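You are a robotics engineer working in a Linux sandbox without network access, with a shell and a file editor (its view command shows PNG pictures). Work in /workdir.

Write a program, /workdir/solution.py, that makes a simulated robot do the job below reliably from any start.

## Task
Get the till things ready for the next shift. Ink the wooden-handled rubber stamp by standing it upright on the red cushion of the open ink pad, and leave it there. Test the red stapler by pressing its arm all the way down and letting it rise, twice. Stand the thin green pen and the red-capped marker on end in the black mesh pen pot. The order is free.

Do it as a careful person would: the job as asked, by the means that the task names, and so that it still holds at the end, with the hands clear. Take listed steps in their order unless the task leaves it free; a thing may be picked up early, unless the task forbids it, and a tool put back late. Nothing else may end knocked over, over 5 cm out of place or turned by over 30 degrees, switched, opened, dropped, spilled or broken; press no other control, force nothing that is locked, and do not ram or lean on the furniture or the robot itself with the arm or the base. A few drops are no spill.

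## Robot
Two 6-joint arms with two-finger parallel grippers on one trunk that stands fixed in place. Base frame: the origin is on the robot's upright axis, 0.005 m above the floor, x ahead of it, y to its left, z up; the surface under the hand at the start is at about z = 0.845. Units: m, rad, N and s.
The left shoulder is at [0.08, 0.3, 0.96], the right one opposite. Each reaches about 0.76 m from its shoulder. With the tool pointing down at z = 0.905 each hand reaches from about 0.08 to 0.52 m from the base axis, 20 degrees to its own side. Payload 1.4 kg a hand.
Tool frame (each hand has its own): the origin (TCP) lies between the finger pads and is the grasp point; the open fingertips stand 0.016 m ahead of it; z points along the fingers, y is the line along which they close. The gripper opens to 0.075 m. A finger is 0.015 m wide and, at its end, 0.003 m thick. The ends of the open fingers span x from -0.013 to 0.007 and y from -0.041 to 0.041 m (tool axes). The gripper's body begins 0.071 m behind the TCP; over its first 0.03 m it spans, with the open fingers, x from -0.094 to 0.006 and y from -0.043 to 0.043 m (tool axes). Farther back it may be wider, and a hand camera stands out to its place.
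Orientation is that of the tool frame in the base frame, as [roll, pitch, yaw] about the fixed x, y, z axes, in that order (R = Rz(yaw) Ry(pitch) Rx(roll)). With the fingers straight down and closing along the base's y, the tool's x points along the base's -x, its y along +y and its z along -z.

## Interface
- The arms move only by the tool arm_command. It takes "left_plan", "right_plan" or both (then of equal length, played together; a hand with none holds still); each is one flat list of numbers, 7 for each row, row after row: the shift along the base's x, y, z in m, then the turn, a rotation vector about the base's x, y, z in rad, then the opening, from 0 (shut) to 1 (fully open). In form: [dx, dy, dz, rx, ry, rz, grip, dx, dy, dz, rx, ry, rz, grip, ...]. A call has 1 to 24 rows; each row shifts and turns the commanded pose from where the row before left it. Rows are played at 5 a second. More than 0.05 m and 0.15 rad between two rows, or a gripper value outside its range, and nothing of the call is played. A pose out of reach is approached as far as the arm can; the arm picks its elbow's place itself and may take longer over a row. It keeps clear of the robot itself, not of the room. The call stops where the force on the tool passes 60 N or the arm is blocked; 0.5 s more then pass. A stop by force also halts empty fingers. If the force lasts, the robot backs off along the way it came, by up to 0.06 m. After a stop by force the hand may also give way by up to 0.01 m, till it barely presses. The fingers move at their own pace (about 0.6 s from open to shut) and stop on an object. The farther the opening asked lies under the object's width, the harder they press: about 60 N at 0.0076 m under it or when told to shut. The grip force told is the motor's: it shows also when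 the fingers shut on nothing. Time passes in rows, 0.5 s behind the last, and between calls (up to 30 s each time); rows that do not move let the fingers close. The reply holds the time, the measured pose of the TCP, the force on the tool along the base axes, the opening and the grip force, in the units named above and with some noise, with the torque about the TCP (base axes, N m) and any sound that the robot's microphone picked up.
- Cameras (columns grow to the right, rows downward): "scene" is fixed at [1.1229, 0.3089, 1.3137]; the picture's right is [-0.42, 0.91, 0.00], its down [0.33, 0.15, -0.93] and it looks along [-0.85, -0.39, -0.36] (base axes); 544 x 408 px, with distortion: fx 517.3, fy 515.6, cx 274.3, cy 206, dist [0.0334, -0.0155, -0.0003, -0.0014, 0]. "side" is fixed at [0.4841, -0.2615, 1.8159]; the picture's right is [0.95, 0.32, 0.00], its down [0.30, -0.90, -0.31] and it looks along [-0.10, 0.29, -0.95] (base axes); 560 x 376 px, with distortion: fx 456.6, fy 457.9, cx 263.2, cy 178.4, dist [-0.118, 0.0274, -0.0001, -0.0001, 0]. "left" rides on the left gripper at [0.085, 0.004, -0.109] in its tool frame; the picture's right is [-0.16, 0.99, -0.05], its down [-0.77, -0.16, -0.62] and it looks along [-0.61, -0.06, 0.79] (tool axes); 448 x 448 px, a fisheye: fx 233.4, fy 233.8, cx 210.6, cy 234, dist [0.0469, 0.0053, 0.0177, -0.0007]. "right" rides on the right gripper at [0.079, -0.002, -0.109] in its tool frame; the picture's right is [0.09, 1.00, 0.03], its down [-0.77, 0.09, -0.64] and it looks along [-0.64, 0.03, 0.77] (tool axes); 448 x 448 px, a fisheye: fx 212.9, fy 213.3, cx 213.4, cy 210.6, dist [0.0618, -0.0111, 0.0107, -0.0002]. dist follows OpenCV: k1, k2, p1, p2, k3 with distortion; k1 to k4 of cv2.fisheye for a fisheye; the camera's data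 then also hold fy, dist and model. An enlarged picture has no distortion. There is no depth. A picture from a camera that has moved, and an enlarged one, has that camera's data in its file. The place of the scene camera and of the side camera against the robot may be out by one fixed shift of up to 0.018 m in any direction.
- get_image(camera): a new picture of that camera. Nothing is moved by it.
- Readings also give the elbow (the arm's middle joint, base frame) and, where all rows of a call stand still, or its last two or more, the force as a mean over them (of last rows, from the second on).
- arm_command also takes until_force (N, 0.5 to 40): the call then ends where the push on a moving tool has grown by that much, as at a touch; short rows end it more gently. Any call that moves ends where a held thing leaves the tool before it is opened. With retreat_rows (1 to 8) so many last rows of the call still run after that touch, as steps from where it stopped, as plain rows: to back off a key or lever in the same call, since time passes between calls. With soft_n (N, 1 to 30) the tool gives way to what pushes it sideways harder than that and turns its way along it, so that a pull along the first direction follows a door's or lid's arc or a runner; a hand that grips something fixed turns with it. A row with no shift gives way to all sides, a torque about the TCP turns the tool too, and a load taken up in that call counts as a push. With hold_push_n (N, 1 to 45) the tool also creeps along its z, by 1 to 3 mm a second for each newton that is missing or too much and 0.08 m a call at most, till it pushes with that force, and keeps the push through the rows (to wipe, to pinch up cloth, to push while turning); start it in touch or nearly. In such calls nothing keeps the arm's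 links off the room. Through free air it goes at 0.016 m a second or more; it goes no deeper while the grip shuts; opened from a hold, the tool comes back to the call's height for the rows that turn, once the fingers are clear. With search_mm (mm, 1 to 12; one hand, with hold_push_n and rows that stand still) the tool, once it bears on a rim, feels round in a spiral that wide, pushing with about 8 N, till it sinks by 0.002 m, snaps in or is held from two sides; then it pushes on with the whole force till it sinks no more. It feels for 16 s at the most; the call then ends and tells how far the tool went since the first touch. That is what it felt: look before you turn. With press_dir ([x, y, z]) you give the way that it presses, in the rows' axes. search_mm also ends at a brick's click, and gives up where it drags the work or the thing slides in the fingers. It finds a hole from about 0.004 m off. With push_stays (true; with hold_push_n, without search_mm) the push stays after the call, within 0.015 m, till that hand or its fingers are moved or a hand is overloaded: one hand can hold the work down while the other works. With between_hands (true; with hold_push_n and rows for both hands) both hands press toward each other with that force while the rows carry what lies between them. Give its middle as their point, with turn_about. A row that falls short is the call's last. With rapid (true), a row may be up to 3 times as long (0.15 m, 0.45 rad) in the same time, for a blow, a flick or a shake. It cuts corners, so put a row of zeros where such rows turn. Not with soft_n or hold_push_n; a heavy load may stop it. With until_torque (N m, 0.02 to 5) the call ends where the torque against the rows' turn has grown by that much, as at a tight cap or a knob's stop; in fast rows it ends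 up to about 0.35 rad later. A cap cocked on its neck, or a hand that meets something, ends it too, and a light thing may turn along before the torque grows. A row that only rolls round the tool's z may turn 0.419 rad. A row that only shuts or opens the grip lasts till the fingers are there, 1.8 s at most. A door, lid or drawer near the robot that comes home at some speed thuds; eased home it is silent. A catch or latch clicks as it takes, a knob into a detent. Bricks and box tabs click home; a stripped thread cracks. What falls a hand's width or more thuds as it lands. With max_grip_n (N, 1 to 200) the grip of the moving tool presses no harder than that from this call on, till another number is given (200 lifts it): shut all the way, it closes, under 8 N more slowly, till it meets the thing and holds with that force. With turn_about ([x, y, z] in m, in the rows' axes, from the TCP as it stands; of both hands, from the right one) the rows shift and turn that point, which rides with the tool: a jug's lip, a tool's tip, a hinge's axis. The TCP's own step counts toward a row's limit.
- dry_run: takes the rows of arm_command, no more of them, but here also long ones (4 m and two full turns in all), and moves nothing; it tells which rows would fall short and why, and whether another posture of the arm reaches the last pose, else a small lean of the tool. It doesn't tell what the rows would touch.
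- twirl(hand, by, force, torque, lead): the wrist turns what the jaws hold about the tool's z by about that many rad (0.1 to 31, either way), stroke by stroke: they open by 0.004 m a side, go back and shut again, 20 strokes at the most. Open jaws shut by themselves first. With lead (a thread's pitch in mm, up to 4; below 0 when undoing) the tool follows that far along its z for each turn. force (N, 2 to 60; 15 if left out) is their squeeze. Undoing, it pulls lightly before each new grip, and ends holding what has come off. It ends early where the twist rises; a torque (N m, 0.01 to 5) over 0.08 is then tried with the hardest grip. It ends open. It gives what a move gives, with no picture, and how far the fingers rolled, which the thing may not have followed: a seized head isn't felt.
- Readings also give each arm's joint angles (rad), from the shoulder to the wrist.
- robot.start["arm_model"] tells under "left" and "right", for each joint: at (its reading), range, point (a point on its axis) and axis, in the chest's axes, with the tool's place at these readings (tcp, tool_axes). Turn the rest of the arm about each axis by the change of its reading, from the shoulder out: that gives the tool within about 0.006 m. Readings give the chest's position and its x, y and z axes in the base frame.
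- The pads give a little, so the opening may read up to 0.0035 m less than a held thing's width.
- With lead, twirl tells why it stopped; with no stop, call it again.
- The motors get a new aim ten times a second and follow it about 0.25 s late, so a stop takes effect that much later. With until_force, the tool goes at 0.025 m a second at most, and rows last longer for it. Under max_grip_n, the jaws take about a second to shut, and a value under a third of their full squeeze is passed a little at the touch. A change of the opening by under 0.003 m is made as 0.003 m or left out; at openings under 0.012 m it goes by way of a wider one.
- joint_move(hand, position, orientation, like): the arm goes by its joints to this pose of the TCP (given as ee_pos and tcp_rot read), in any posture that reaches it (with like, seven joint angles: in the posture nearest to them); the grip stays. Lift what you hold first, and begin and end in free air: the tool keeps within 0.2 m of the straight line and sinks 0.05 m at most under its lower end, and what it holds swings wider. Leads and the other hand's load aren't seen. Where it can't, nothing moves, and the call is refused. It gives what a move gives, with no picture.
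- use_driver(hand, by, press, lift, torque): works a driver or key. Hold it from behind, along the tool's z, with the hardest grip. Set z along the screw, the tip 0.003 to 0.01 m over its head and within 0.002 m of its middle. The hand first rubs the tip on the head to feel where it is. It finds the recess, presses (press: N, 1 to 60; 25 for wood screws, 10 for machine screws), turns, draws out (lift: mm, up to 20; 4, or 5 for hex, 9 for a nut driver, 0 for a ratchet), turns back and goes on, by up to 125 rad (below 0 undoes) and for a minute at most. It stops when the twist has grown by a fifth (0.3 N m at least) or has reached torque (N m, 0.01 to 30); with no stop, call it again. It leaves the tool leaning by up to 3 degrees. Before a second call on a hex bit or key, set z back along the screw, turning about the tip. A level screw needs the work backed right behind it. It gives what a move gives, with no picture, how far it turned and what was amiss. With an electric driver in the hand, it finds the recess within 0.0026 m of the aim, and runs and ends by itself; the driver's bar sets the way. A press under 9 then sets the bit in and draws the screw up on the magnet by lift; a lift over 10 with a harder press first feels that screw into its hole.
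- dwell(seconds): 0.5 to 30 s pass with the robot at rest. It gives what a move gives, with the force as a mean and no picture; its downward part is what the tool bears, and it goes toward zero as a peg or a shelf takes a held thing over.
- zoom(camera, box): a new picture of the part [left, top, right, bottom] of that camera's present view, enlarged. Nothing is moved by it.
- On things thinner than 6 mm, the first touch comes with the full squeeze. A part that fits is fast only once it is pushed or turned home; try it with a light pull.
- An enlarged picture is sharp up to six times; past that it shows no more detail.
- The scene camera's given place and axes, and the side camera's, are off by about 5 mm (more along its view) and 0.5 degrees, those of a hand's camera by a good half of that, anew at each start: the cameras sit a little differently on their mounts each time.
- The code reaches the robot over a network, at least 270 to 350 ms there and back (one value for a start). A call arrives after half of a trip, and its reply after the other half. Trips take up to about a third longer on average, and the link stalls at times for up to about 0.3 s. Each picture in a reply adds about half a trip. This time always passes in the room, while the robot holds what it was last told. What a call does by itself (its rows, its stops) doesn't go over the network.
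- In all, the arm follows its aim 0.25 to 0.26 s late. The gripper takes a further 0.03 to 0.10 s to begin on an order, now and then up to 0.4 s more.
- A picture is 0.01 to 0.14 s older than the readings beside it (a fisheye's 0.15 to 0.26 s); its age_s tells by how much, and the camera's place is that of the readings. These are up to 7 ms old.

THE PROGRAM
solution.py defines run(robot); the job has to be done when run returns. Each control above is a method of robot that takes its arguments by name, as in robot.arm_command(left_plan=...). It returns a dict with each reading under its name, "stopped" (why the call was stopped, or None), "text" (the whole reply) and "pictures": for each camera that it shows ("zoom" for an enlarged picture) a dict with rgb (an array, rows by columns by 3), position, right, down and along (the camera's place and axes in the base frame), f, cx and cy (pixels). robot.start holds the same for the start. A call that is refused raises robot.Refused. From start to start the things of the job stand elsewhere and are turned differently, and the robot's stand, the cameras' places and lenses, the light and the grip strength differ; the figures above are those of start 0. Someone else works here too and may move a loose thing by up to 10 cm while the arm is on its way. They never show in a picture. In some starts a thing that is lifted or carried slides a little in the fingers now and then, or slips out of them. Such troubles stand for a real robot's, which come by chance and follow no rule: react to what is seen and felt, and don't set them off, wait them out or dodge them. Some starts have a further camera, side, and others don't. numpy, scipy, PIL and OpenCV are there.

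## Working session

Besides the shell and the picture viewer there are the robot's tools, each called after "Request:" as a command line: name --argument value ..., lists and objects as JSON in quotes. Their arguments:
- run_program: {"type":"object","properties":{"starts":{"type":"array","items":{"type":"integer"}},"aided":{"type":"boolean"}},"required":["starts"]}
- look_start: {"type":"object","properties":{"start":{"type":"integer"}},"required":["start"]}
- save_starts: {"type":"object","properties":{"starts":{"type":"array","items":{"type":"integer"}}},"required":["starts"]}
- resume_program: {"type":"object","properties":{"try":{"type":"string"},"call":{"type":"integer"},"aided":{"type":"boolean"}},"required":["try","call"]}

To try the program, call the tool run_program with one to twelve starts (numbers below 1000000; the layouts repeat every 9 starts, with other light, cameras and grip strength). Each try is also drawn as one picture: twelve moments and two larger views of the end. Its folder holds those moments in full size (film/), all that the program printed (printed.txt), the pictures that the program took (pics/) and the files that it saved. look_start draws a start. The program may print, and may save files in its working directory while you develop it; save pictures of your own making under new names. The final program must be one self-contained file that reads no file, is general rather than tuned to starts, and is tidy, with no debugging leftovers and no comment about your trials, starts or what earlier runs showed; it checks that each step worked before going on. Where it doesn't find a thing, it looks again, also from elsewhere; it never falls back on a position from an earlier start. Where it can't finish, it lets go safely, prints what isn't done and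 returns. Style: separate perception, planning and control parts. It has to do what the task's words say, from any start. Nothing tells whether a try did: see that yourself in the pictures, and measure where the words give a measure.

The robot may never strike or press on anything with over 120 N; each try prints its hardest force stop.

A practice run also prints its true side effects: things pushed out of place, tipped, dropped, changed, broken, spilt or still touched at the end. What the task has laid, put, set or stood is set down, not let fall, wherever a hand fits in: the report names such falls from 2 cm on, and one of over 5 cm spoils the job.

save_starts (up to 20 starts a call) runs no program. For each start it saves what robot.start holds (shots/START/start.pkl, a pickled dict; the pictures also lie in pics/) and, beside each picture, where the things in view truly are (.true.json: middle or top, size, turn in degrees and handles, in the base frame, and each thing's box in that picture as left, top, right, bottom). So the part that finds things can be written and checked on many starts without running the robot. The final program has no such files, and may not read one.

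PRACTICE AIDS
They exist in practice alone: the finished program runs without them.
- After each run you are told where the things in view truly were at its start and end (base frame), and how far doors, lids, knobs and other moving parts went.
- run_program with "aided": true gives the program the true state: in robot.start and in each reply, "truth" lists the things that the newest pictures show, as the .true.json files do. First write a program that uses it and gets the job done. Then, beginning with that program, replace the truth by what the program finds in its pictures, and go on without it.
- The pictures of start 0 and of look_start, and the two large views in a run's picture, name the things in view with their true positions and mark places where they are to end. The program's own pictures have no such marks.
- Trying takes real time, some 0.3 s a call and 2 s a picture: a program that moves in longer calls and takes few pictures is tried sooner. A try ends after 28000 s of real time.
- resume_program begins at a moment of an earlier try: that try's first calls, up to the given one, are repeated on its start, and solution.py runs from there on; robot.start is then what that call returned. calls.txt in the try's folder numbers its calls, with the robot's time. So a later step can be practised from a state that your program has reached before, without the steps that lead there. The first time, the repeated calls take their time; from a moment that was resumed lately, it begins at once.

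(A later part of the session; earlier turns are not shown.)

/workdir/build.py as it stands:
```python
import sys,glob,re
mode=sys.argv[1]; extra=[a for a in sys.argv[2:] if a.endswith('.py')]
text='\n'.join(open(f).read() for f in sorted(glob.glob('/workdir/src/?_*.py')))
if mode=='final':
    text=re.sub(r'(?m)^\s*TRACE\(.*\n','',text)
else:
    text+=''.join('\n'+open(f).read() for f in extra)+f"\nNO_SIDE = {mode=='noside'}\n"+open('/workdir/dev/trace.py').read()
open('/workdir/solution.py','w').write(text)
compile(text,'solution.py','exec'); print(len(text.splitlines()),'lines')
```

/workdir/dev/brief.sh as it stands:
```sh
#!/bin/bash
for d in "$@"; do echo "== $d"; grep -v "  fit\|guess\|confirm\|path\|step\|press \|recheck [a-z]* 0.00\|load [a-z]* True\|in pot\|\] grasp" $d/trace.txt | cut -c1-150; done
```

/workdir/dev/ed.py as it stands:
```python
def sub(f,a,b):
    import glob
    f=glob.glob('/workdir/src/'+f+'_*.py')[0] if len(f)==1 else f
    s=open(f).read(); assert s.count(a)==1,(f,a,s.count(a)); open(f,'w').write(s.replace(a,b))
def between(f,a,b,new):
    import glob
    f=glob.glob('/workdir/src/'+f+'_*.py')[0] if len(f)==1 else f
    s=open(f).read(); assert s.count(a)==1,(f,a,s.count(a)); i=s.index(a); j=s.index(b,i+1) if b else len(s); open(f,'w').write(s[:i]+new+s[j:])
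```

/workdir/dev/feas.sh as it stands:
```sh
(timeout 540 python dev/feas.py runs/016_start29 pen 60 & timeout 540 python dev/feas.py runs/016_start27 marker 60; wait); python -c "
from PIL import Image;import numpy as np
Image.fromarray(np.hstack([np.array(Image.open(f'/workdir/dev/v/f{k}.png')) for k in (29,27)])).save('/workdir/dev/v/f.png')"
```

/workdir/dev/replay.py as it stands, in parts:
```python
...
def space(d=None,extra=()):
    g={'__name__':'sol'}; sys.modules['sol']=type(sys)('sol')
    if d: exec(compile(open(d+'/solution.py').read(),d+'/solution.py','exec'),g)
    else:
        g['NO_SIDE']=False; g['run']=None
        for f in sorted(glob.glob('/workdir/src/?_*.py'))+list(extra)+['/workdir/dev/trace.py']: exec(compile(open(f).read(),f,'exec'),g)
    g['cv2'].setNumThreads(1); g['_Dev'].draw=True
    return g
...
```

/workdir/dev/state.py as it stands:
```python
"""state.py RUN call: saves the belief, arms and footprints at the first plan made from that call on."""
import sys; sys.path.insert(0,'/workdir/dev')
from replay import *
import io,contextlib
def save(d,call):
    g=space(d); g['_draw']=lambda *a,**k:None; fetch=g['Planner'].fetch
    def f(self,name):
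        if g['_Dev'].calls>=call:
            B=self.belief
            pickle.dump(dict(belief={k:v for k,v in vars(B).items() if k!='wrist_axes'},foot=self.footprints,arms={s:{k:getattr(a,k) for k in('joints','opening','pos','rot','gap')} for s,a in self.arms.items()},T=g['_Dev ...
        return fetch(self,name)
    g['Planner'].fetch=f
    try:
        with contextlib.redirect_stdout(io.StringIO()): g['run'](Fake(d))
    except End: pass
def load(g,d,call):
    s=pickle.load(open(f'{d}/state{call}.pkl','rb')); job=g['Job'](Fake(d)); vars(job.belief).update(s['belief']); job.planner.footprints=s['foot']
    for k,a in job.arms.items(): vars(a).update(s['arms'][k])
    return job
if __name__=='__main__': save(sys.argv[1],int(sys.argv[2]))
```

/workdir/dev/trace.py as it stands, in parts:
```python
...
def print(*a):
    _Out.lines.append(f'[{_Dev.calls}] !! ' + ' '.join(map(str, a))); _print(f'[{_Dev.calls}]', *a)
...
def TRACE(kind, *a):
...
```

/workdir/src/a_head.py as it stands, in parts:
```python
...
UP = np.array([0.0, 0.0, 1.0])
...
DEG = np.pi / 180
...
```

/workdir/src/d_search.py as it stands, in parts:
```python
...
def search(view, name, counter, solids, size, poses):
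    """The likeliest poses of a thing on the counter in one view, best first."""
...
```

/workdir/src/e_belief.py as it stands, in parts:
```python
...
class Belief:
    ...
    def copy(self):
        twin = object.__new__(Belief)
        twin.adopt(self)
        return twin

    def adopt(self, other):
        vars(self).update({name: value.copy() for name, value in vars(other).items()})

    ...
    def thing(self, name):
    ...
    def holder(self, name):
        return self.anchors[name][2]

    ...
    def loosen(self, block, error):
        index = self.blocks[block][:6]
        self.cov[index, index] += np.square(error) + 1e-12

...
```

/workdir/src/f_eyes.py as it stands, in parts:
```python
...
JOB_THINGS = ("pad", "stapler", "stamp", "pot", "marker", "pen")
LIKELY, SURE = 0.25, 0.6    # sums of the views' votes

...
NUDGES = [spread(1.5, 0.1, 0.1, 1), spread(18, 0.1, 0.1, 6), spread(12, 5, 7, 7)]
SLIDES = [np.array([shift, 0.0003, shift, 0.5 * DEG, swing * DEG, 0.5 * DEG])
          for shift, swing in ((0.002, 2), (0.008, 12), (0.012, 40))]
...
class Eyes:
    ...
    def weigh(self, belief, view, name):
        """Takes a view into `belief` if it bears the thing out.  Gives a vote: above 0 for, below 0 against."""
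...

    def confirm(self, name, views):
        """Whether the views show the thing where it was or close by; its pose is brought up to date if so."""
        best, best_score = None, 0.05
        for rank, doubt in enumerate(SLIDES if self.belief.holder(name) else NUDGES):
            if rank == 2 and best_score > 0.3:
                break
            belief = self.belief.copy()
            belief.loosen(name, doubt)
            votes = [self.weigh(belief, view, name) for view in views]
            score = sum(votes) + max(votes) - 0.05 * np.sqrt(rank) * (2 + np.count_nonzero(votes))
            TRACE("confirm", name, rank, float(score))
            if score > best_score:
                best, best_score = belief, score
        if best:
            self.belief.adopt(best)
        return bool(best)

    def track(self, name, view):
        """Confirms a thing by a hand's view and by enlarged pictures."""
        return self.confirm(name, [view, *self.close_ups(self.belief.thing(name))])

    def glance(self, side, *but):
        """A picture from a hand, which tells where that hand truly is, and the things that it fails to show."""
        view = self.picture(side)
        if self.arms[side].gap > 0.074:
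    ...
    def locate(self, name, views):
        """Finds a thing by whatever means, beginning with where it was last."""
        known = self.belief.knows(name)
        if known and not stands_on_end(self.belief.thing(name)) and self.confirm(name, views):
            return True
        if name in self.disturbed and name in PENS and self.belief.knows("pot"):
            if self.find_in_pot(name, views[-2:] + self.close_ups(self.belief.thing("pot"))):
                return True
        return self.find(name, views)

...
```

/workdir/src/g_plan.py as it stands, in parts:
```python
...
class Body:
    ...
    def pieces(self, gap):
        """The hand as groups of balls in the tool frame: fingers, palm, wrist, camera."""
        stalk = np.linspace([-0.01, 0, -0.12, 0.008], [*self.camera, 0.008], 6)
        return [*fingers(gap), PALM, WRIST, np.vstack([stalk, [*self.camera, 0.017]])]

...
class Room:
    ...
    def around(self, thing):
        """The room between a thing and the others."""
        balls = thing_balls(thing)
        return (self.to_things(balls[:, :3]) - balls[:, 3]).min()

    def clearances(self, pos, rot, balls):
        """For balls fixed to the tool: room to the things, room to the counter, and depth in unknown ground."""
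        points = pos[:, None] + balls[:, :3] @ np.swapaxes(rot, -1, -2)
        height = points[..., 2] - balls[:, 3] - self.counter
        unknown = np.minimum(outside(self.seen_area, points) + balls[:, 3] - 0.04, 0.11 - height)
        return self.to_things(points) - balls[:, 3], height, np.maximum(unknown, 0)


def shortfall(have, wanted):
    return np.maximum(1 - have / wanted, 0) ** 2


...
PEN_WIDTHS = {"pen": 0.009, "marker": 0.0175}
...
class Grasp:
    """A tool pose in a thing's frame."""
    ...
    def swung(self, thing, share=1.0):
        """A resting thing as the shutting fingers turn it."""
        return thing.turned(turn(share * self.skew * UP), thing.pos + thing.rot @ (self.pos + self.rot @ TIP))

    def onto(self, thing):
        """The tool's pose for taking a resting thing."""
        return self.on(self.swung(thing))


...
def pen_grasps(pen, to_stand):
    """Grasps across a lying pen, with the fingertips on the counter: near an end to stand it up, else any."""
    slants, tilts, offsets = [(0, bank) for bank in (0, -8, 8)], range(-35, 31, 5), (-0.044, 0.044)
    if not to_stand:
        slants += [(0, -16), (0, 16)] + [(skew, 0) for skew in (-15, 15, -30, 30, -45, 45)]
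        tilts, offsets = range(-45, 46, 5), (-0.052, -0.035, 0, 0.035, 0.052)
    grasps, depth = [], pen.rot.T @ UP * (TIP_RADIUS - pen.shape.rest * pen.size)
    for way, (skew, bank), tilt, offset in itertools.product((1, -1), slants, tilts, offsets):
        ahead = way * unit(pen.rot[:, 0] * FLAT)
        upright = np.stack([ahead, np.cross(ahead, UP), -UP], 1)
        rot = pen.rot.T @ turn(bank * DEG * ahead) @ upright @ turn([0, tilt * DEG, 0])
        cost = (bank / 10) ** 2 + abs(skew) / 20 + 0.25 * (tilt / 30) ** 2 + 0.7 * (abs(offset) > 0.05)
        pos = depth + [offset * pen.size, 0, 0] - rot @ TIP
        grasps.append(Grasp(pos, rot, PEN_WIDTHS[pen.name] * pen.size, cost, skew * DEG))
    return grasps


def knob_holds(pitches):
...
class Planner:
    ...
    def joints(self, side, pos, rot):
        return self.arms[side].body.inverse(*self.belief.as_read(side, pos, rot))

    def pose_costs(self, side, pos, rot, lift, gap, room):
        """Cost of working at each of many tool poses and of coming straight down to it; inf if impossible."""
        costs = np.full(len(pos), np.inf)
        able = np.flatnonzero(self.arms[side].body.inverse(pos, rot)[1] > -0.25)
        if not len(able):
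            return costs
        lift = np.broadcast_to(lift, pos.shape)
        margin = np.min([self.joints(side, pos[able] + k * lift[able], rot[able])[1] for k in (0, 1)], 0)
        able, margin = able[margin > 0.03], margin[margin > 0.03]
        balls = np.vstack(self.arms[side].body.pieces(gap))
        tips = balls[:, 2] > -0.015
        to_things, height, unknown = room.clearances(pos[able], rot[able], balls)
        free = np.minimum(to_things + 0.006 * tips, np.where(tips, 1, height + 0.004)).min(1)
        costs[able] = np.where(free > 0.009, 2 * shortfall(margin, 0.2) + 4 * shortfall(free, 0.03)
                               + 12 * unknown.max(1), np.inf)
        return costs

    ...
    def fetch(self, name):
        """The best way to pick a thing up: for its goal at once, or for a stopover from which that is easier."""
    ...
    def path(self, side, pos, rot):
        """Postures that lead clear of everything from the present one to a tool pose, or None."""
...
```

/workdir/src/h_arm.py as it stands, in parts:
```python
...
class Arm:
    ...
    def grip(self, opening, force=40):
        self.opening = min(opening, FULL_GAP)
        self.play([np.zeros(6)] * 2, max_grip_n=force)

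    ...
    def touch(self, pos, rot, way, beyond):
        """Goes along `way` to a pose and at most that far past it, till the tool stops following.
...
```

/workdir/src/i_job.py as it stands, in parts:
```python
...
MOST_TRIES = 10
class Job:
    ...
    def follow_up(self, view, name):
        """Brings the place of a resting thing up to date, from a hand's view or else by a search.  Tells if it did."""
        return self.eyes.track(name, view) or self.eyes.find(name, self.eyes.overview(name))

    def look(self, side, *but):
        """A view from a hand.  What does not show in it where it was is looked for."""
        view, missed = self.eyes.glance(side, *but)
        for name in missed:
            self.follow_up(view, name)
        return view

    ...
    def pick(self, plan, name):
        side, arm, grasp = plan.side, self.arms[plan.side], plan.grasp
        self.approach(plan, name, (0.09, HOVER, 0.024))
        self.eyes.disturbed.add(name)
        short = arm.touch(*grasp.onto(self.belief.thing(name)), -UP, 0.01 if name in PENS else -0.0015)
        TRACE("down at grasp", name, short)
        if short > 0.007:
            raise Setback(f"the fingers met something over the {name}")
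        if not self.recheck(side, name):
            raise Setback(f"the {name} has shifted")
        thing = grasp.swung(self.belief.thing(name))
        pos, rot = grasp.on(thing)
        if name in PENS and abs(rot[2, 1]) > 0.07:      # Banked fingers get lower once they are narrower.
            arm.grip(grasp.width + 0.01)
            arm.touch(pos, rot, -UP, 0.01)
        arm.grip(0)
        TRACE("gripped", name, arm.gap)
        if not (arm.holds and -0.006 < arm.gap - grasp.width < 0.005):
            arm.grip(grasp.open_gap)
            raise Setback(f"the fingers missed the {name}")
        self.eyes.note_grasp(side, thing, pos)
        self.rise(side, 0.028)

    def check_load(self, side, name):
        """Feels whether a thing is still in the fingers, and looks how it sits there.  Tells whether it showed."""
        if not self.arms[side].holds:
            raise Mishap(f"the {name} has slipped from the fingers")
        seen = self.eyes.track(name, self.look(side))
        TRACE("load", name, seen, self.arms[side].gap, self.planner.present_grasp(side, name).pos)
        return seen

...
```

View /workdir/dev/v/p.png

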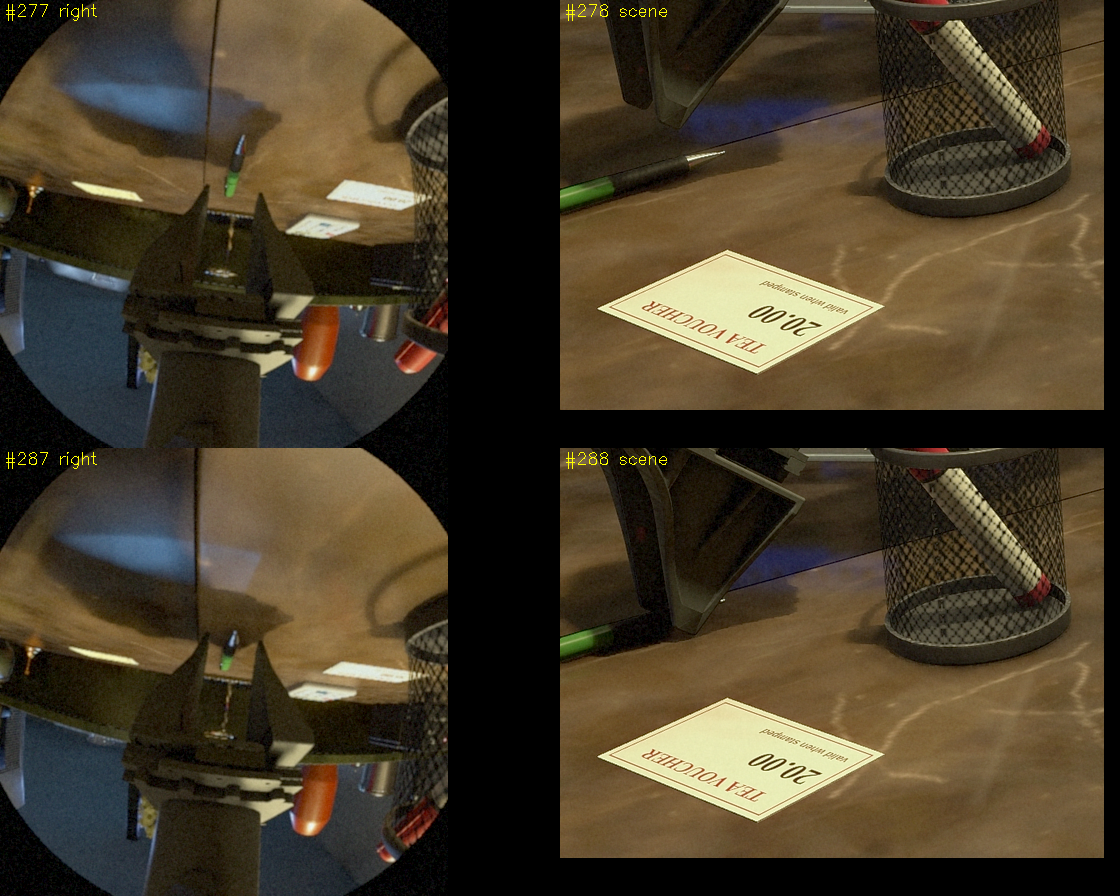

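```bash
cd /workdir/dev && cat > p.py <<'E'
from ed import *
between('f','    def confirm(self, name, views):','    def track(','''    def confirm(self, name, views):
        """Brings a thing's pose up to date if the views show it where it was or close by.

        Gives a vote: above 0 if they do, else the strongest vote against its old pose.
        """
        best, best_score, objection = None, 0.05, 0.0
        for rank, doubt in enumerate(SLIDES if self.belief.holder(name) else NUDGES):
            if rank == 2 and best_score > 0.3:
                break
            belief = self.belief.copy()
            belief.loosen(name, doubt)
            votes = [self.weigh(belief, view, name) for view in views]
            score = sum(votes) + max(votes) - 0.05 * np.sqrt(rank) * (2 + np.count_nonzero(votes))
            TRACE("confirm", name, rank, float(score))
            if rank == 0:
                objection = min(objection, *votes)
            if score > best_score:
                best, best_score = belief, score
        if best is None:
            return objection
        self.belief.adopt(best)
        return best_score

''')
sub('f','LIKELY, SURE = 0.25, 0.6    # sums of the views\' votes','GAINSAID, LIKELY, SURE = -0.1, 0.25, 0.6    # votes of the views on a pose')
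sub('f','and self.confirm(name, views):','and self.confirm(name, views) > 0:')
sub('i','''        """Brings the place of a resting thing up to date, from a hand's view or else by a search.  Tells if it did."""
        return self.eyes.track(name, view) or self.eyes''','''        """Tracks a resting thing from a hand's view, and searches for it if it is gone.  Tells if its place is known."""
        return self.eyes.track(name, view) > GAINSAID or self.eyes''')
sub('i','seen = self.eyes.track(name, self.look(side))','seen = self.eyes.track(name, self.look(side)) > 0')
sub('i','''            arm.touch(pos, rot, -UP, 0.01)
        arm.grip(0)
''','''            arm.touch(pos, rot, -UP, 0.01)
        if grasp.skew:
            arm.grip(0, force=5)
        arm.grip(0)
''')
E
python p.py; cd ..; cat dev/feas.py; cat > dev/why.py <<'E'
import sys; sys.path.insert(0,'/workdir/dev')
from state import *
g=space(None,[x for x in sys.argv[1:] if x.endswith('.py')]); g['TRACE']=lambda *a:None
for d,c,name in (('runs/021_start48',100,'pen'),('runs/021_start50',256,'marker'),('runs/021_start52',262,'marker')):
    job=load(g,d,c); P=job.planner; th=job.belief.thing(name); pot=job.belief.thing('pot')
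    p=P.fetch(name); print(d,th.pos,th.rot[:,0],'pot',pot.pos,'room',P.room('left',name).around(th).round(4),p and (p.cost,p.side,p.grasp.pos,p.grasp.skew))
    G=g['grasps_for'](th,False)
    pos,rot=map(np.array,zip(*(x.onto(th) for x in G)))
    for side in('left','right'):
        room=P.room(side,name)
        m=np.min([P.joints(side,pos+k*0.04*g['UP'],rot)[1] for k in(0,1)],0); out=[]
        for k in np.flatnonzero(m>0.03):
            balls=np.vstack(job.arms[side].body.pieces(G[k].open_gap)); tips=balls[:,2]>-0.015
            t,h,u=room.clearances(pos[k:k+1],rot[k:k+1],balls)
            a=(t+0.006*tips)[0]; b=np.where(tips,1,h+0.004)[0]
            sw=min(room.around(G[k].swung(th,s/4)) for s in range(1,5))
            out.append((min(a.min(),b.min()),k,(balls[a.argmin()]*1000).round(),a.min().round(4),b.min().round(4),sw.round(4),m[k].round(2)))
        print(' ',side,len(out))
        for o in sorted(out,key=lambda o:-o[0])[:3]+sorted((o for o in out if o[5]>min(room.around(th)-0.0005,0.005)),key=lambda o:-o[0])[:2]: print('    ',round(o[0],4),'skew',round(G[o[1]].skew*57.3),'z',rot[o[1]][:,2].round(2),'ball',*o[2:])
E
timeout 500 python dev/why.py
```

```text
"""feas.py RUN name: for which places of a lying pen round the pot there is a plan."""
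import sys; sys.path.insert(0,'/workdir/dev')
from replay import *
import io,contextlib,time
d,name=sys.argv[1:3]; g=space(); g['TRACE']=lambda *a:None; cv2=g['cv2']
job=g['Job'](Fake(d)); job.take_stock(); B=job.belief; rng=np.random.default_rng(1); pot=B.thing('pot'); th0=B.thing(name)
B.forget('marker' if name=='pen' else 'pen')
im=np.full((600,600,3),255,np.uint8); P=lambda p:(int(300-(p[1]-pot.pos[1])*1300),int(260-(p[0]-pot.pos[0])*1300))
for t in B.things(name): cv2.polylines(im,[cv2.convexHull(np.array([P(q) for q in t.place(t.shape.points)]))],True,(0,0,0),2)
cv2.line(im,P(pot.pos),P(job.arms['right'].body.base),(200,200,200),1)
room=job.planner.room('right',name); n=ok=0; t0=time.time()
while n<int(sys.argv[3]):
    a,r=rng.uniform(0,6.283),rng.uniform(0.045,0.13)
    th=g['replace'](th0,pos=np.array([pot.pos[0]+r*np.cos(a),pot.pos[1]+r*np.sin(a),th0.pos[2]]),rot=g['turn']([0,0,rng.uniform(0,6.283)]))
    if not 0<room.around(th)<0.03: continue
    B.put(th,g['spread'](1,1,1,1)); p=job.planner.fetch(name); n+=1; ok+=p is not None
    cv2.line(im,P(th.place([-.07,0,0])),P(th.place([.07,0,0])),(255,0,0) if p is None else (0,160,0) if p.cost<5 else (0,0,255),2 if p is None else 1)
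print(d,ok,n,round((time.time()-t0)/n,1)); Image.fromarray(im).save(f'/workdir/dev/v/f{d[-2:]}.png')
runs/021_start48 [ 0.622 -0.191  0.856] [ 0.469 -0.883 -0.001] pot [ 0.661 -0.148  0.851] room 0.0048 None
  left 0
  right 245
     0.0171 skew -45 z [ 0.12  0.4  -0.91] ball [ 1. 33. 12.  4.] 0.0171 0.0233 -0.0049 0.1
     0.0145 skew -45 z [ 0.15  0.48 -0.87] ball [ 1. 33. 12.  4.] 0.0171 0.0145 -0.0049 0.15
     0.01 skew 45 z [ 0.68 -0.21 -0.71] ball [-80.  39. -56.  12.] 0.01 0.0193 -0.006 0.98
     0.005 skew 0 z [ 0.39 -0.18 -0.9 ] ball [-10.  48. -84.  18.] 0.005 0.027 0.0048 0.12
     0.0017 skew 0 z [ 0.36 -0.1  -0.93] ball [-10.  48. -84.  18.] 0.0017 0.0277 0.0048 0.09
runs/021_start50 [ 0.599 -0.119  0.865] [-0.985 -0.175 -0.001] pot [ 0.581 -0.181  0.855] room 0.0083 None
  left 7
     0.0041 skew 0 z [ 0.73 -0.07 -0.68] ball [  1. -23.  12.   4.] 0.0041 0.0146 0.0083 0.19
     0.004 skew 0 z [ 0.67 -0.1  -0.74] ball [-55. -29. -50.  12.] 0.004 0.0204 0.0083 0.05
     0.0025 skew -45 z [ 0.58 -0.4  -0.71] ball [-80. -45. -56.  12.] 0.0025 0.0186 -0.0105 0.27
     0.0041 skew 0 z [ 0.73 -0.07 -0.68] ball [  1. -23.  12.   4.] 0.0041 0.0146 0.0083 0.19
     0.004 skew 0 z [ 0.67 -0.1  -0.74] ball [-55. -29. -50.  12.] 0.004 0.0204 0.0083 0.05
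  right 241
     0.0212 skew -45 z [ 0.21 -0.15 -0.97] ball [ 1. 39. 12.  4.] 0.0212 0.0308 -0.0105 0.05
     0.0212 skew -45 z [ 0.35 -0.24 -0.91] ball [ 1. 39. 12.  4.] 0.0212 0.0233 -0.0105 0.08
     0.0212 skew -45 z [ 0.28 -0.2  -0.94] ball [ 1. 39. 12.  4.] 0.0212 0.0272 -0.0105 0.07
     0.0041 skew 0 z [ 0.73 -0.07 -0.68] ball [  1. -23.  12.   4.] 0.0041 0.0185 0.0083 1.17
     0.004 skew 0 z [ 0.67 -0.1  -0.74] ball [-55. -29. -50.  12.] 0.004 0.0204 0.0083 1.09
runs/021_start52 [ 0.688 -0.258  0.874] [-0.936  0.351 -0.   ] pot [ 0.668 -0.188  0.865] room 0.0106 None
  left 0
  right 60
     0.0013 skew 0 z [ 0.73 -0.07 -0.68] ball [ 1. 23. 12.  4.] 0.0013 0.0169 0.0106 0.96
     0.0009 skew 0 z [ 0.68 -0.03 -0.74] ball [-30.  26. -28.   8.] 0.0009 0.0207 0.0106 0.73
     0.0003 skew 0 z [ 0.62  0.01 -0.79] ball [-30.  26. -28.   8.] 0.0003 0.0224 0.0106 0.5
     0.0013 skew 0 z [ 0.73 -0.07 -0.68] ball [ 1. 23. 12.  4.] 0.0013 0.0169 0.0106 0.96
     0.0009 skew 0 z [ 0.68 -0.03 -0.74] ball [-30.  26. -28.   8.] 0.0009 0.0207 0.0106 0.73
```

```bash
cd /workdir/dev && cat > p.py <<'E'
from ed import *
sub('g','''        slants += [(0, -16), (0, 16)] + [(skew, 0) for skew in (-15, 15, -30, 30, -45, 45)]''','''        slants += [(0, bank) for bank in (-16, 16, -23, 23)] + [(skew, 0) for skew in (-15, 15, -30, 30, -45, 45)]''')
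sub('g','''        grasps.append(Grasp(pos, rot, PEN_WIDTHS[pen.name] * pen.size, cost, skew * DEG))
''','''        grasps.append(Grasp(pos, rot, PEN_WIDTHS[pen.name] * pen.size, cost, skew * DEG))
        if not to_stand:
            grasps.append(replace(grasps[-1], cost=cost + 1.5, slack=0.012))
''')
sub('g','''        costs[able] = np.where(free > 0.009, 2 * shortfall(margin, 0.2) + 4 * shortfall(free, 0.03)
                               + 12 * unknown.max(1), np.inf)''','''        tight = 4 * shortfall(free, 0.03) + 16 * shortfall(free, 0.01) + 12 * unknown.max(1)
        costs[able] = np.where(free > 0.004, 2 * shortfall(margin, 0.2) + tight, np.inf)''')
sub('g','cost = (bank / 10) ** 2 + abs(skew) / 20','cost = abs(bank / 10) ** 1.7 + abs(skew) / 15')
E
python p.py; cd ..; timeout 500 python dev/why.py | grep runs; sed -i 's/016_start29/021_start52/; s/016_start27/021_start50/; s/(29,27)/(52,50)/' dev/feas.sh; sed -i "s/^job=g\['Job'\](Fake(d)); job.take_stock()/job=g['Job'](Fake(d)); job.take_stock()/" dev/feas.py; bash dev/feas.sh
```

```text
runs/021_start48 [ 0.622 -0.191  0.856] [ 0.469 -0.883 -0.001] pot [ 0.661 -0.148  0.851] room 0.0048 (np.float64(9.08785372998317), 'right', array([ 0.033, -0.005,  0.01 ]), 0.0)
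runs/021_start50 [ 0.599 -0.119  0.865] [-0.985 -0.175 -0.001] pot [ 0.581 -0.181  0.855] room 0.0083 (np.float64(10.569647953776132), 'right', array([ 0.06 , -0.003,  0.004]), 0.0)
runs/021_start52 [ 0.688 -0.258  0.874] [-0.936  0.351 -0.   ] pot [ 0.668 -0.188  0.865] room 0.0106 (np.float64(14.49193018049138), 'right', array([0.058, 0.003, 0.004]), 0.0)
runs/021_start52 33 60 2.6
runs/021_start50 44 60 3.7
```

View /workdir/dev/v/f.png

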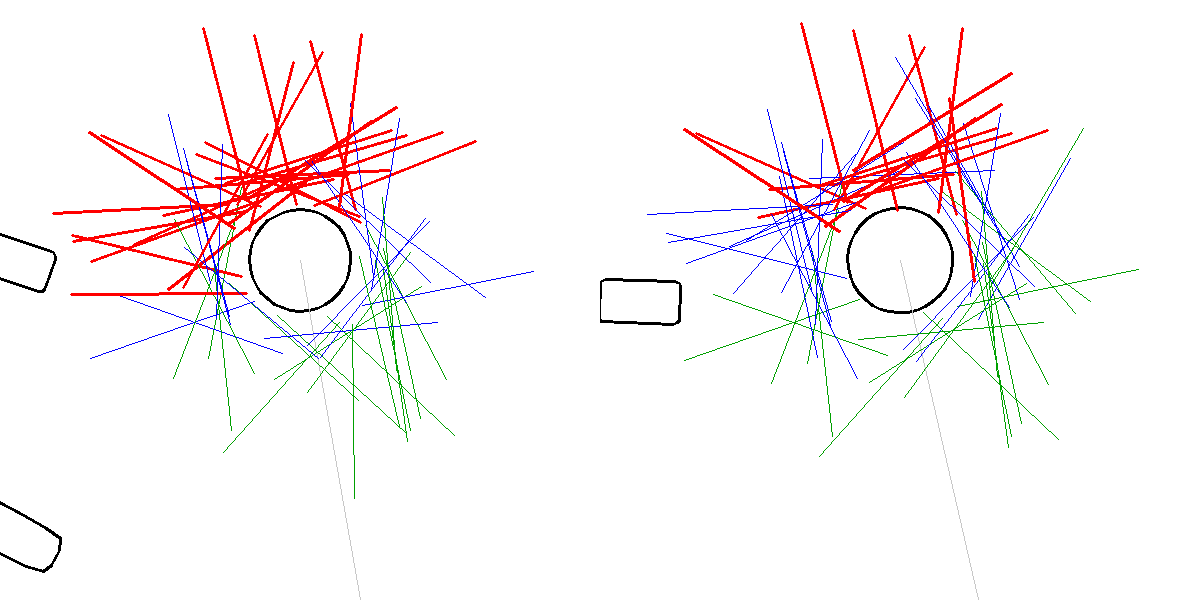

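```bash
cd /workdir && cat > dev/resume.py <<'E'
"""resume.py RUN skip...: writes dev/shim.py, with which the program can begin in the middle of that try."""
import sys,pickle,numpy as np
s=pickle.load(open(sys.argv[1]+'/log.pkl','rb'))[0][2]
def plain(x): return {k:plain(v) for k,v in x.items()} if isinstance(x,dict) else np.asarray(x).tolist()
open('/workdir/dev/shim.py','w').write(f'''
_init0 = Job.__init__
def _init3(self, robot):
    s = robot.start
    s.setdefault("arm_model", {plain(s["arm_model"])!r})
    s["pictures"] = {{c: robot.get_image(camera=c)["pictures"][c] for c in {list(s["pictures"])!r}}}
    _init0(self, robot)
    for side, arm in self.arms.items():
        lens = s["pictures"][side]
        arm.body.camera = arm.rot.T @ (lens["position"] - 0.011 * np.array(lens["along"]) - arm.pos)
    self.belief.mean[0] = {np.mean([s[k+"_ee_pos"][2] for k in("left","right")])-0.038}
    self.eyes.disturbed.update(("pen", "marker", "stamp"))
    for n in {sys.argv[2:]!r}: self.tries[n] = MOST_TRIES
Job.__init__ = _init3
''')
E
python dev/resume.py runs/021_start48 stapler stamp marker; python build.py noside dev/shim.py; sed -n 101,105p runs/021_start48/calls.txt | cut -c1-120
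```

```text
1993 lines
101 211.4 s zoom
102 214.2 s arm_command
103 216.5 s arm_command
104 221.7 s arm_command
105 224.1 s arm_command
```

Request:
resume_program --try "021_start48" --call 103 --aided true

```text
start 48: the program ran to its end; ended at 537 s after 155 calls; force stops 0; side effects: none; picture: runs/022_start48/film.png
truly, at the start (base frame, m): rubber stamp middle [0.643, 0.101, 0.88], turned -75.0 degrees; ink pad top [0.608, 0.235, 0.855], turned -106.0 degrees; pen middle [0.517, -0.031, 0.846], turned -89.0 degrees; pen pot middle [0.662, -0.148, 0.888], turned -101.0 degrees; stapler arm middle [0.484, 0.075, 0.885], turned to -0.0 degrees (shut 0.0, open 9.0); marker pen middle [0.527, -0.142, 0.85], turned -17.0 degrees; stapled receipt bundle middle [0.506, -0.436, 0.857], turned -73.0 degrees; clear plastic box middle [0.529, -0.499, 0.882], turned -70.0 degrees; front blue clip middle [0.424, -0.538, 0.896], turned to 160.0 degrees (shut 0.0, open 160.0); stapler middle [0.483, 0.074, 0.859], turned 18.0 degrees; ink pad middle [0.643, 0.225, 0.849], turned -106.0 degrees; back blue clip middle [0.634, -0.461, 0.896], turned to 160.0 degrees (shut 0.0, open 160.0); binder clip middle [0.761, 0.059, 0.849], turned -61.0 degrees
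truly, at the end (base frame, m): rubber stamp middle [0.643, 0.101, 0.88], turned -75.0 degrees; ink pad top [0.608, 0.235, 0.855], turned -106.0 degrees; pen middle [0.681, -0.15, 0.909], turned 176.0 degrees; pen pot middle [0.662, -0.148, 0.888], turned -101.0 degrees; stapler arm middle [0.484, 0.075, 0.885], turned to -0.0 degrees (shut 0.0, open 9.0); marker pen middle [0.527, -0.142, 0.85], turned -18.0 degrees; stapled receipt bundle middle [0.506, -0.436, 0.857], turned -73.0 degrees; front blue clip middle [0.424, -0.538, 0.896], turned to 160.0 degrees (shut 0.0, open 160.0); clear plastic box middle [0.529, -0.499, 0.882], turned -70.0 degrees; ink pad middle [0.643, 0.225, 0.849], turned -106.0 degrees; stapler middle [0.483, 0.074, 0.859], turned 18.0 degrees; back blue clip middle [0.634, -0.461, 0.896], turned to 160.0 degrees (shut 0.0, open 160.0)
truly, parts that move: stapler arm turns from 0 (shut) to 9 (open) degrees: -0 at the start, -0 to -0 on the way, -0 at the end; front blue clip turns from 0 (shut) to 160 (open) degrees: 160 at the start, 160 to 160 on the way, 160 at the end; back blue clip turns from 0 (shut) to 160 (open) degrees: 160 at the start, 160 to 160 on the way, 160 at the end; left bar cupboard door turns from 0 (shut) to 108 (open) degrees: 0 at the start, 0 to 0 on the way, 0 at the end
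[155] Not done: pressing the stapler twice; standing the stamp on the ink pad; standing the marker in the pot.
[155] cpu 136 calls 155 robot time 537.2
```

```bash
cd /workdir && bash dev/brief.sh runs/022_start48; python dev/resume.py runs/021_start50 stapler stamp; python build.py noside dev/shim.py; sed -n 258p runs/021_start50/calls.txt; sed -n 264p runs/021_start52/calls.txt
```

```text
== runs/022_start48
[22 t332] plan pen 8.2218 right [ 0.035 -0.005  0.01 ] 4.1273 stopover
[41 t361] down at grasp pen 0.0034
[50 t372] gripped pen 0.008
[70 t397] down at place pen -0.0071 0.0055
[83 t425] plan pen 1.406 right [-0.045 -0.002  0.011] 0.6913 None
[101 t452] down at grasp pen 0.0039
[110 t462] gripped pen 0.0085
[140 t506] down at place pen 0.0008 0.0032
[155] !! Not done: pressing the stapler twice; standing the stamp on the ink pad; standing the marker in the pot.
[155] !! cpu 136 calls 155 robot time 537.2
1993 lines
258 516.6 s arm_command
264 503.1 s arm_command
```

Request:
resume_program --try "021_start50" --call 258 --aided true

```text
start 50: the program ran to its end; ended at 891 s after 201 calls; force stops 0; side effects: none; picture: runs/023_start50/film.png
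truly, at the start (base frame, m): rubber stamp middle [0.545, 0.019, 0.888], turned -92.0 degrees; ink pad top [0.512, 0.196, 0.863], turned -91.0 degrees; pen middle [0.421, -0.075, 0.854], turned -104.0 degrees; pen pot middle [0.577, -0.184, 0.9], turned -102.0 degrees; stapler arm middle [0.41, 0.113, 0.888], turned to -0.0 degrees (shut 0.0, open 9.0); marker pen middle [0.42, -0.181, 0.858], turned 1.0 degrees; front blue clip middle [0.385, -0.416, 0.904], turned to 160.0 degrees (shut 0.0, open 160.0); ink pad middle [0.548, 0.195, 0.857], turned -91.0 degrees; stapled receipt bundle middle [0.503, -0.474, 0.864], turned -150.0 degrees; stapler middle [0.409, 0.114, 0.864], turned -44.0 degrees; clear plastic box middle [0.446, -0.51, 0.89], turned -147.0 degrees; back blue clip middle [0.507, -0.604, 0.904], turned to 160.0 degrees (shut 0.0, open 160.0); voucher card middle [0.681, -0.148, 0.849], turned -54.0 degrees; binder clip middle [0.731, 0.042, 0.858], turned -65.0 degrees; place mat middle [0.709, 0.582, 0.851], its own corners [[0.551, 0.807, 0.851], [0.566, 0.365, 0.852], [0.862, 0.363, 0.851], [0.847, 0.805, 0.853]], 100% lying open; printer feed button middle [0.834, 0.202, 0.937], slid to -0.0 (shut 0.0, open 0.003)
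truly, at the end (base frame, m): rubber stamp middle [0.545, 0.019, 0.888], turned -92.0 degrees; ink pad top [0.512, 0.196, 0.863], turned -91.0 degrees; pen middle [0.562, -0.2, 0.921], turned -137.0 degrees; pen pot middle [0.577, -0.184, 0.9], turned -104.0 degrees; stapler arm middle [0.41, 0.113, 0.888], turned to -0.0 degrees (shut 0.0, open 9.0); marker pen middle [0.567, -0.168, 0.923], turned 144.0 degrees; front blue clip middle [0.385, -0.416, 0.904], turned to 160.0 degrees (shut 0.0, open 160.0); clear plastic box middle [0.446, -0.51, 0.89], turned -147.0 degrees; stapled receipt bundle middle [0.503, -0.474, 0.864], turned -150.0 degrees; ink pad middle [0.548, 0.195, 0.857], turned -91.0 degrees; stapler middle [0.409, 0.114, 0.864], turned -44.0 degrees; back blue clip middle [0.507, -0.604, 0.904], turned to 160.0 degrees (shut 0.0, open 160.0); voucher card middle [0.686, -0.147, 0.849], turned -53.0 degrees
truly, parts that move: stapler arm turns from 0 (shut) to 9 (open) degrees: -0 at the start, -0 to -0 on the way, -0 at the end; front blue clip turns from 0 (shut) to 160 (open) degrees: 160 at the start, 160 to 160 on the way, 160 at the end; back blue clip turns from 0 (shut) to 160 (open) degrees: 160 at the start, 160 to 160 on the way, 160 at the end; printer feed button slides from 0 (shut) to 3 (open) mm: -0 at the start, -0 to -0 on the way, -0 at the end; left bar cupboard door turns from 0 (shut) to 108 (open) degrees: 0 at the start, 0 to 0 on the way, 0 at the end
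[33] Setback in standing the marker in the pot: the fingers met something over the marker
[60] Setback in standing the marker in the pot: the fingers met something over the marker
[201] Not done: pressing the stapler twice; standing the stamp on the ink pad.
[201] cpu 124 calls 201 robot time 891.2
```

Request:
resume_program --try "021_start52" --call 264 --aided true

```text
start 52: the program ran to its end; ended at 840 s after 183 calls; force stops 0; side effects: none; picture: runs/024_start52/film.png
truly, at the start (base frame, m): rubber stamp middle [0.665, 0.028, 0.899], turned -105.0 degrees; ink pad top [0.569, 0.185, 0.874], turned -72.0 degrees; pen middle [0.519, -0.059, 0.865], turned -92.0 degrees; pen pot middle [0.665, -0.194, 0.908], turned -81.0 degrees; stapler arm middle [0.473, 0.056, 0.9], turned to -0.0 degrees (shut 0.0, open 9.0); marker pen middle [0.526, -0.182, 0.869], turned -5.0 degrees; ink pad middle [0.604, 0.196, 0.868], turned -72.0 degrees; front blue clip middle [0.524, -0.507, 0.915], turned to 160.0 degrees (shut 0.0, open 160.0); stapler middle [0.472, 0.055, 0.875], turned 62.0 degrees; stapled receipt bundle middle [0.652, -0.479, 0.875], turned -112.0 degrees; clear plastic box middle [0.629, -0.543, 0.901], turned -109.0 degrees; back blue clip middle [0.735, -0.579, 0.915], turned to 160.0 degrees (shut 0.0, open 160.0)
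truly, at the end (base frame, m): rubber stamp middle [0.665, 0.028, 0.899], turned -105.0 degrees; ink pad top [0.569, 0.185, 0.874], turned -72.0 degrees; pen middle [0.67, -0.187, 0.922], turned -2.0 degrees; pen pot middle [0.663, -0.191, 0.908], turned -86.0 degrees; stapler arm middle [0.473, 0.056, 0.9], turned to -0.0 degrees (shut 0.0, open 9.0); marker pen middle [0.678, -0.202, 0.929], turned 17.0 degrees; front blue clip middle [0.524, -0.507, 0.915], turned to 160.0 degrees (shut 0.0, open 160.0); ink pad middle [0.604, 0.196, 0.868], turned -72.0 degrees; stapler middle [0.472, 0.055, 0.875], turned 62.0 degrees; stapled receipt bundle middle [0.652, -0.479, 0.875], turned -112.0 degrees; clear plastic box middle [0.629, -0.543, 0.901], turned -109.0 degrees
truly, parts that move: stapler arm turns from 0 (shut) to 9 (open) degrees: -0 at the start, -0 to -0 on the way, -0 at the end; front blue clip turns from 0 (shut) to 160 (open) degrees: 160 at the start, 160 to 160 on the way, 160 at the end; back blue clip turns from 0 (shut) to 160 (open) degrees: 160 at the start, 160 to 160 on the way, 160 at the end; left bar cupboard door turns from 0 (shut) to 108 (open) degrees: 0 at the start, 0 to 0 on the way, 0 at the end; right bar cupboard door turns from 0 (shut) to 108 (open) degrees: 0 at the start, 0 to 0 on the way, 0 at the end
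[35] Setback in standing the marker in the pot: the fingers met something over the marker
[183] Not done: pressing the stapler twice; standing the stamp on the ink pad.
[183] cpu 112 calls 183 robot time 840.1
```

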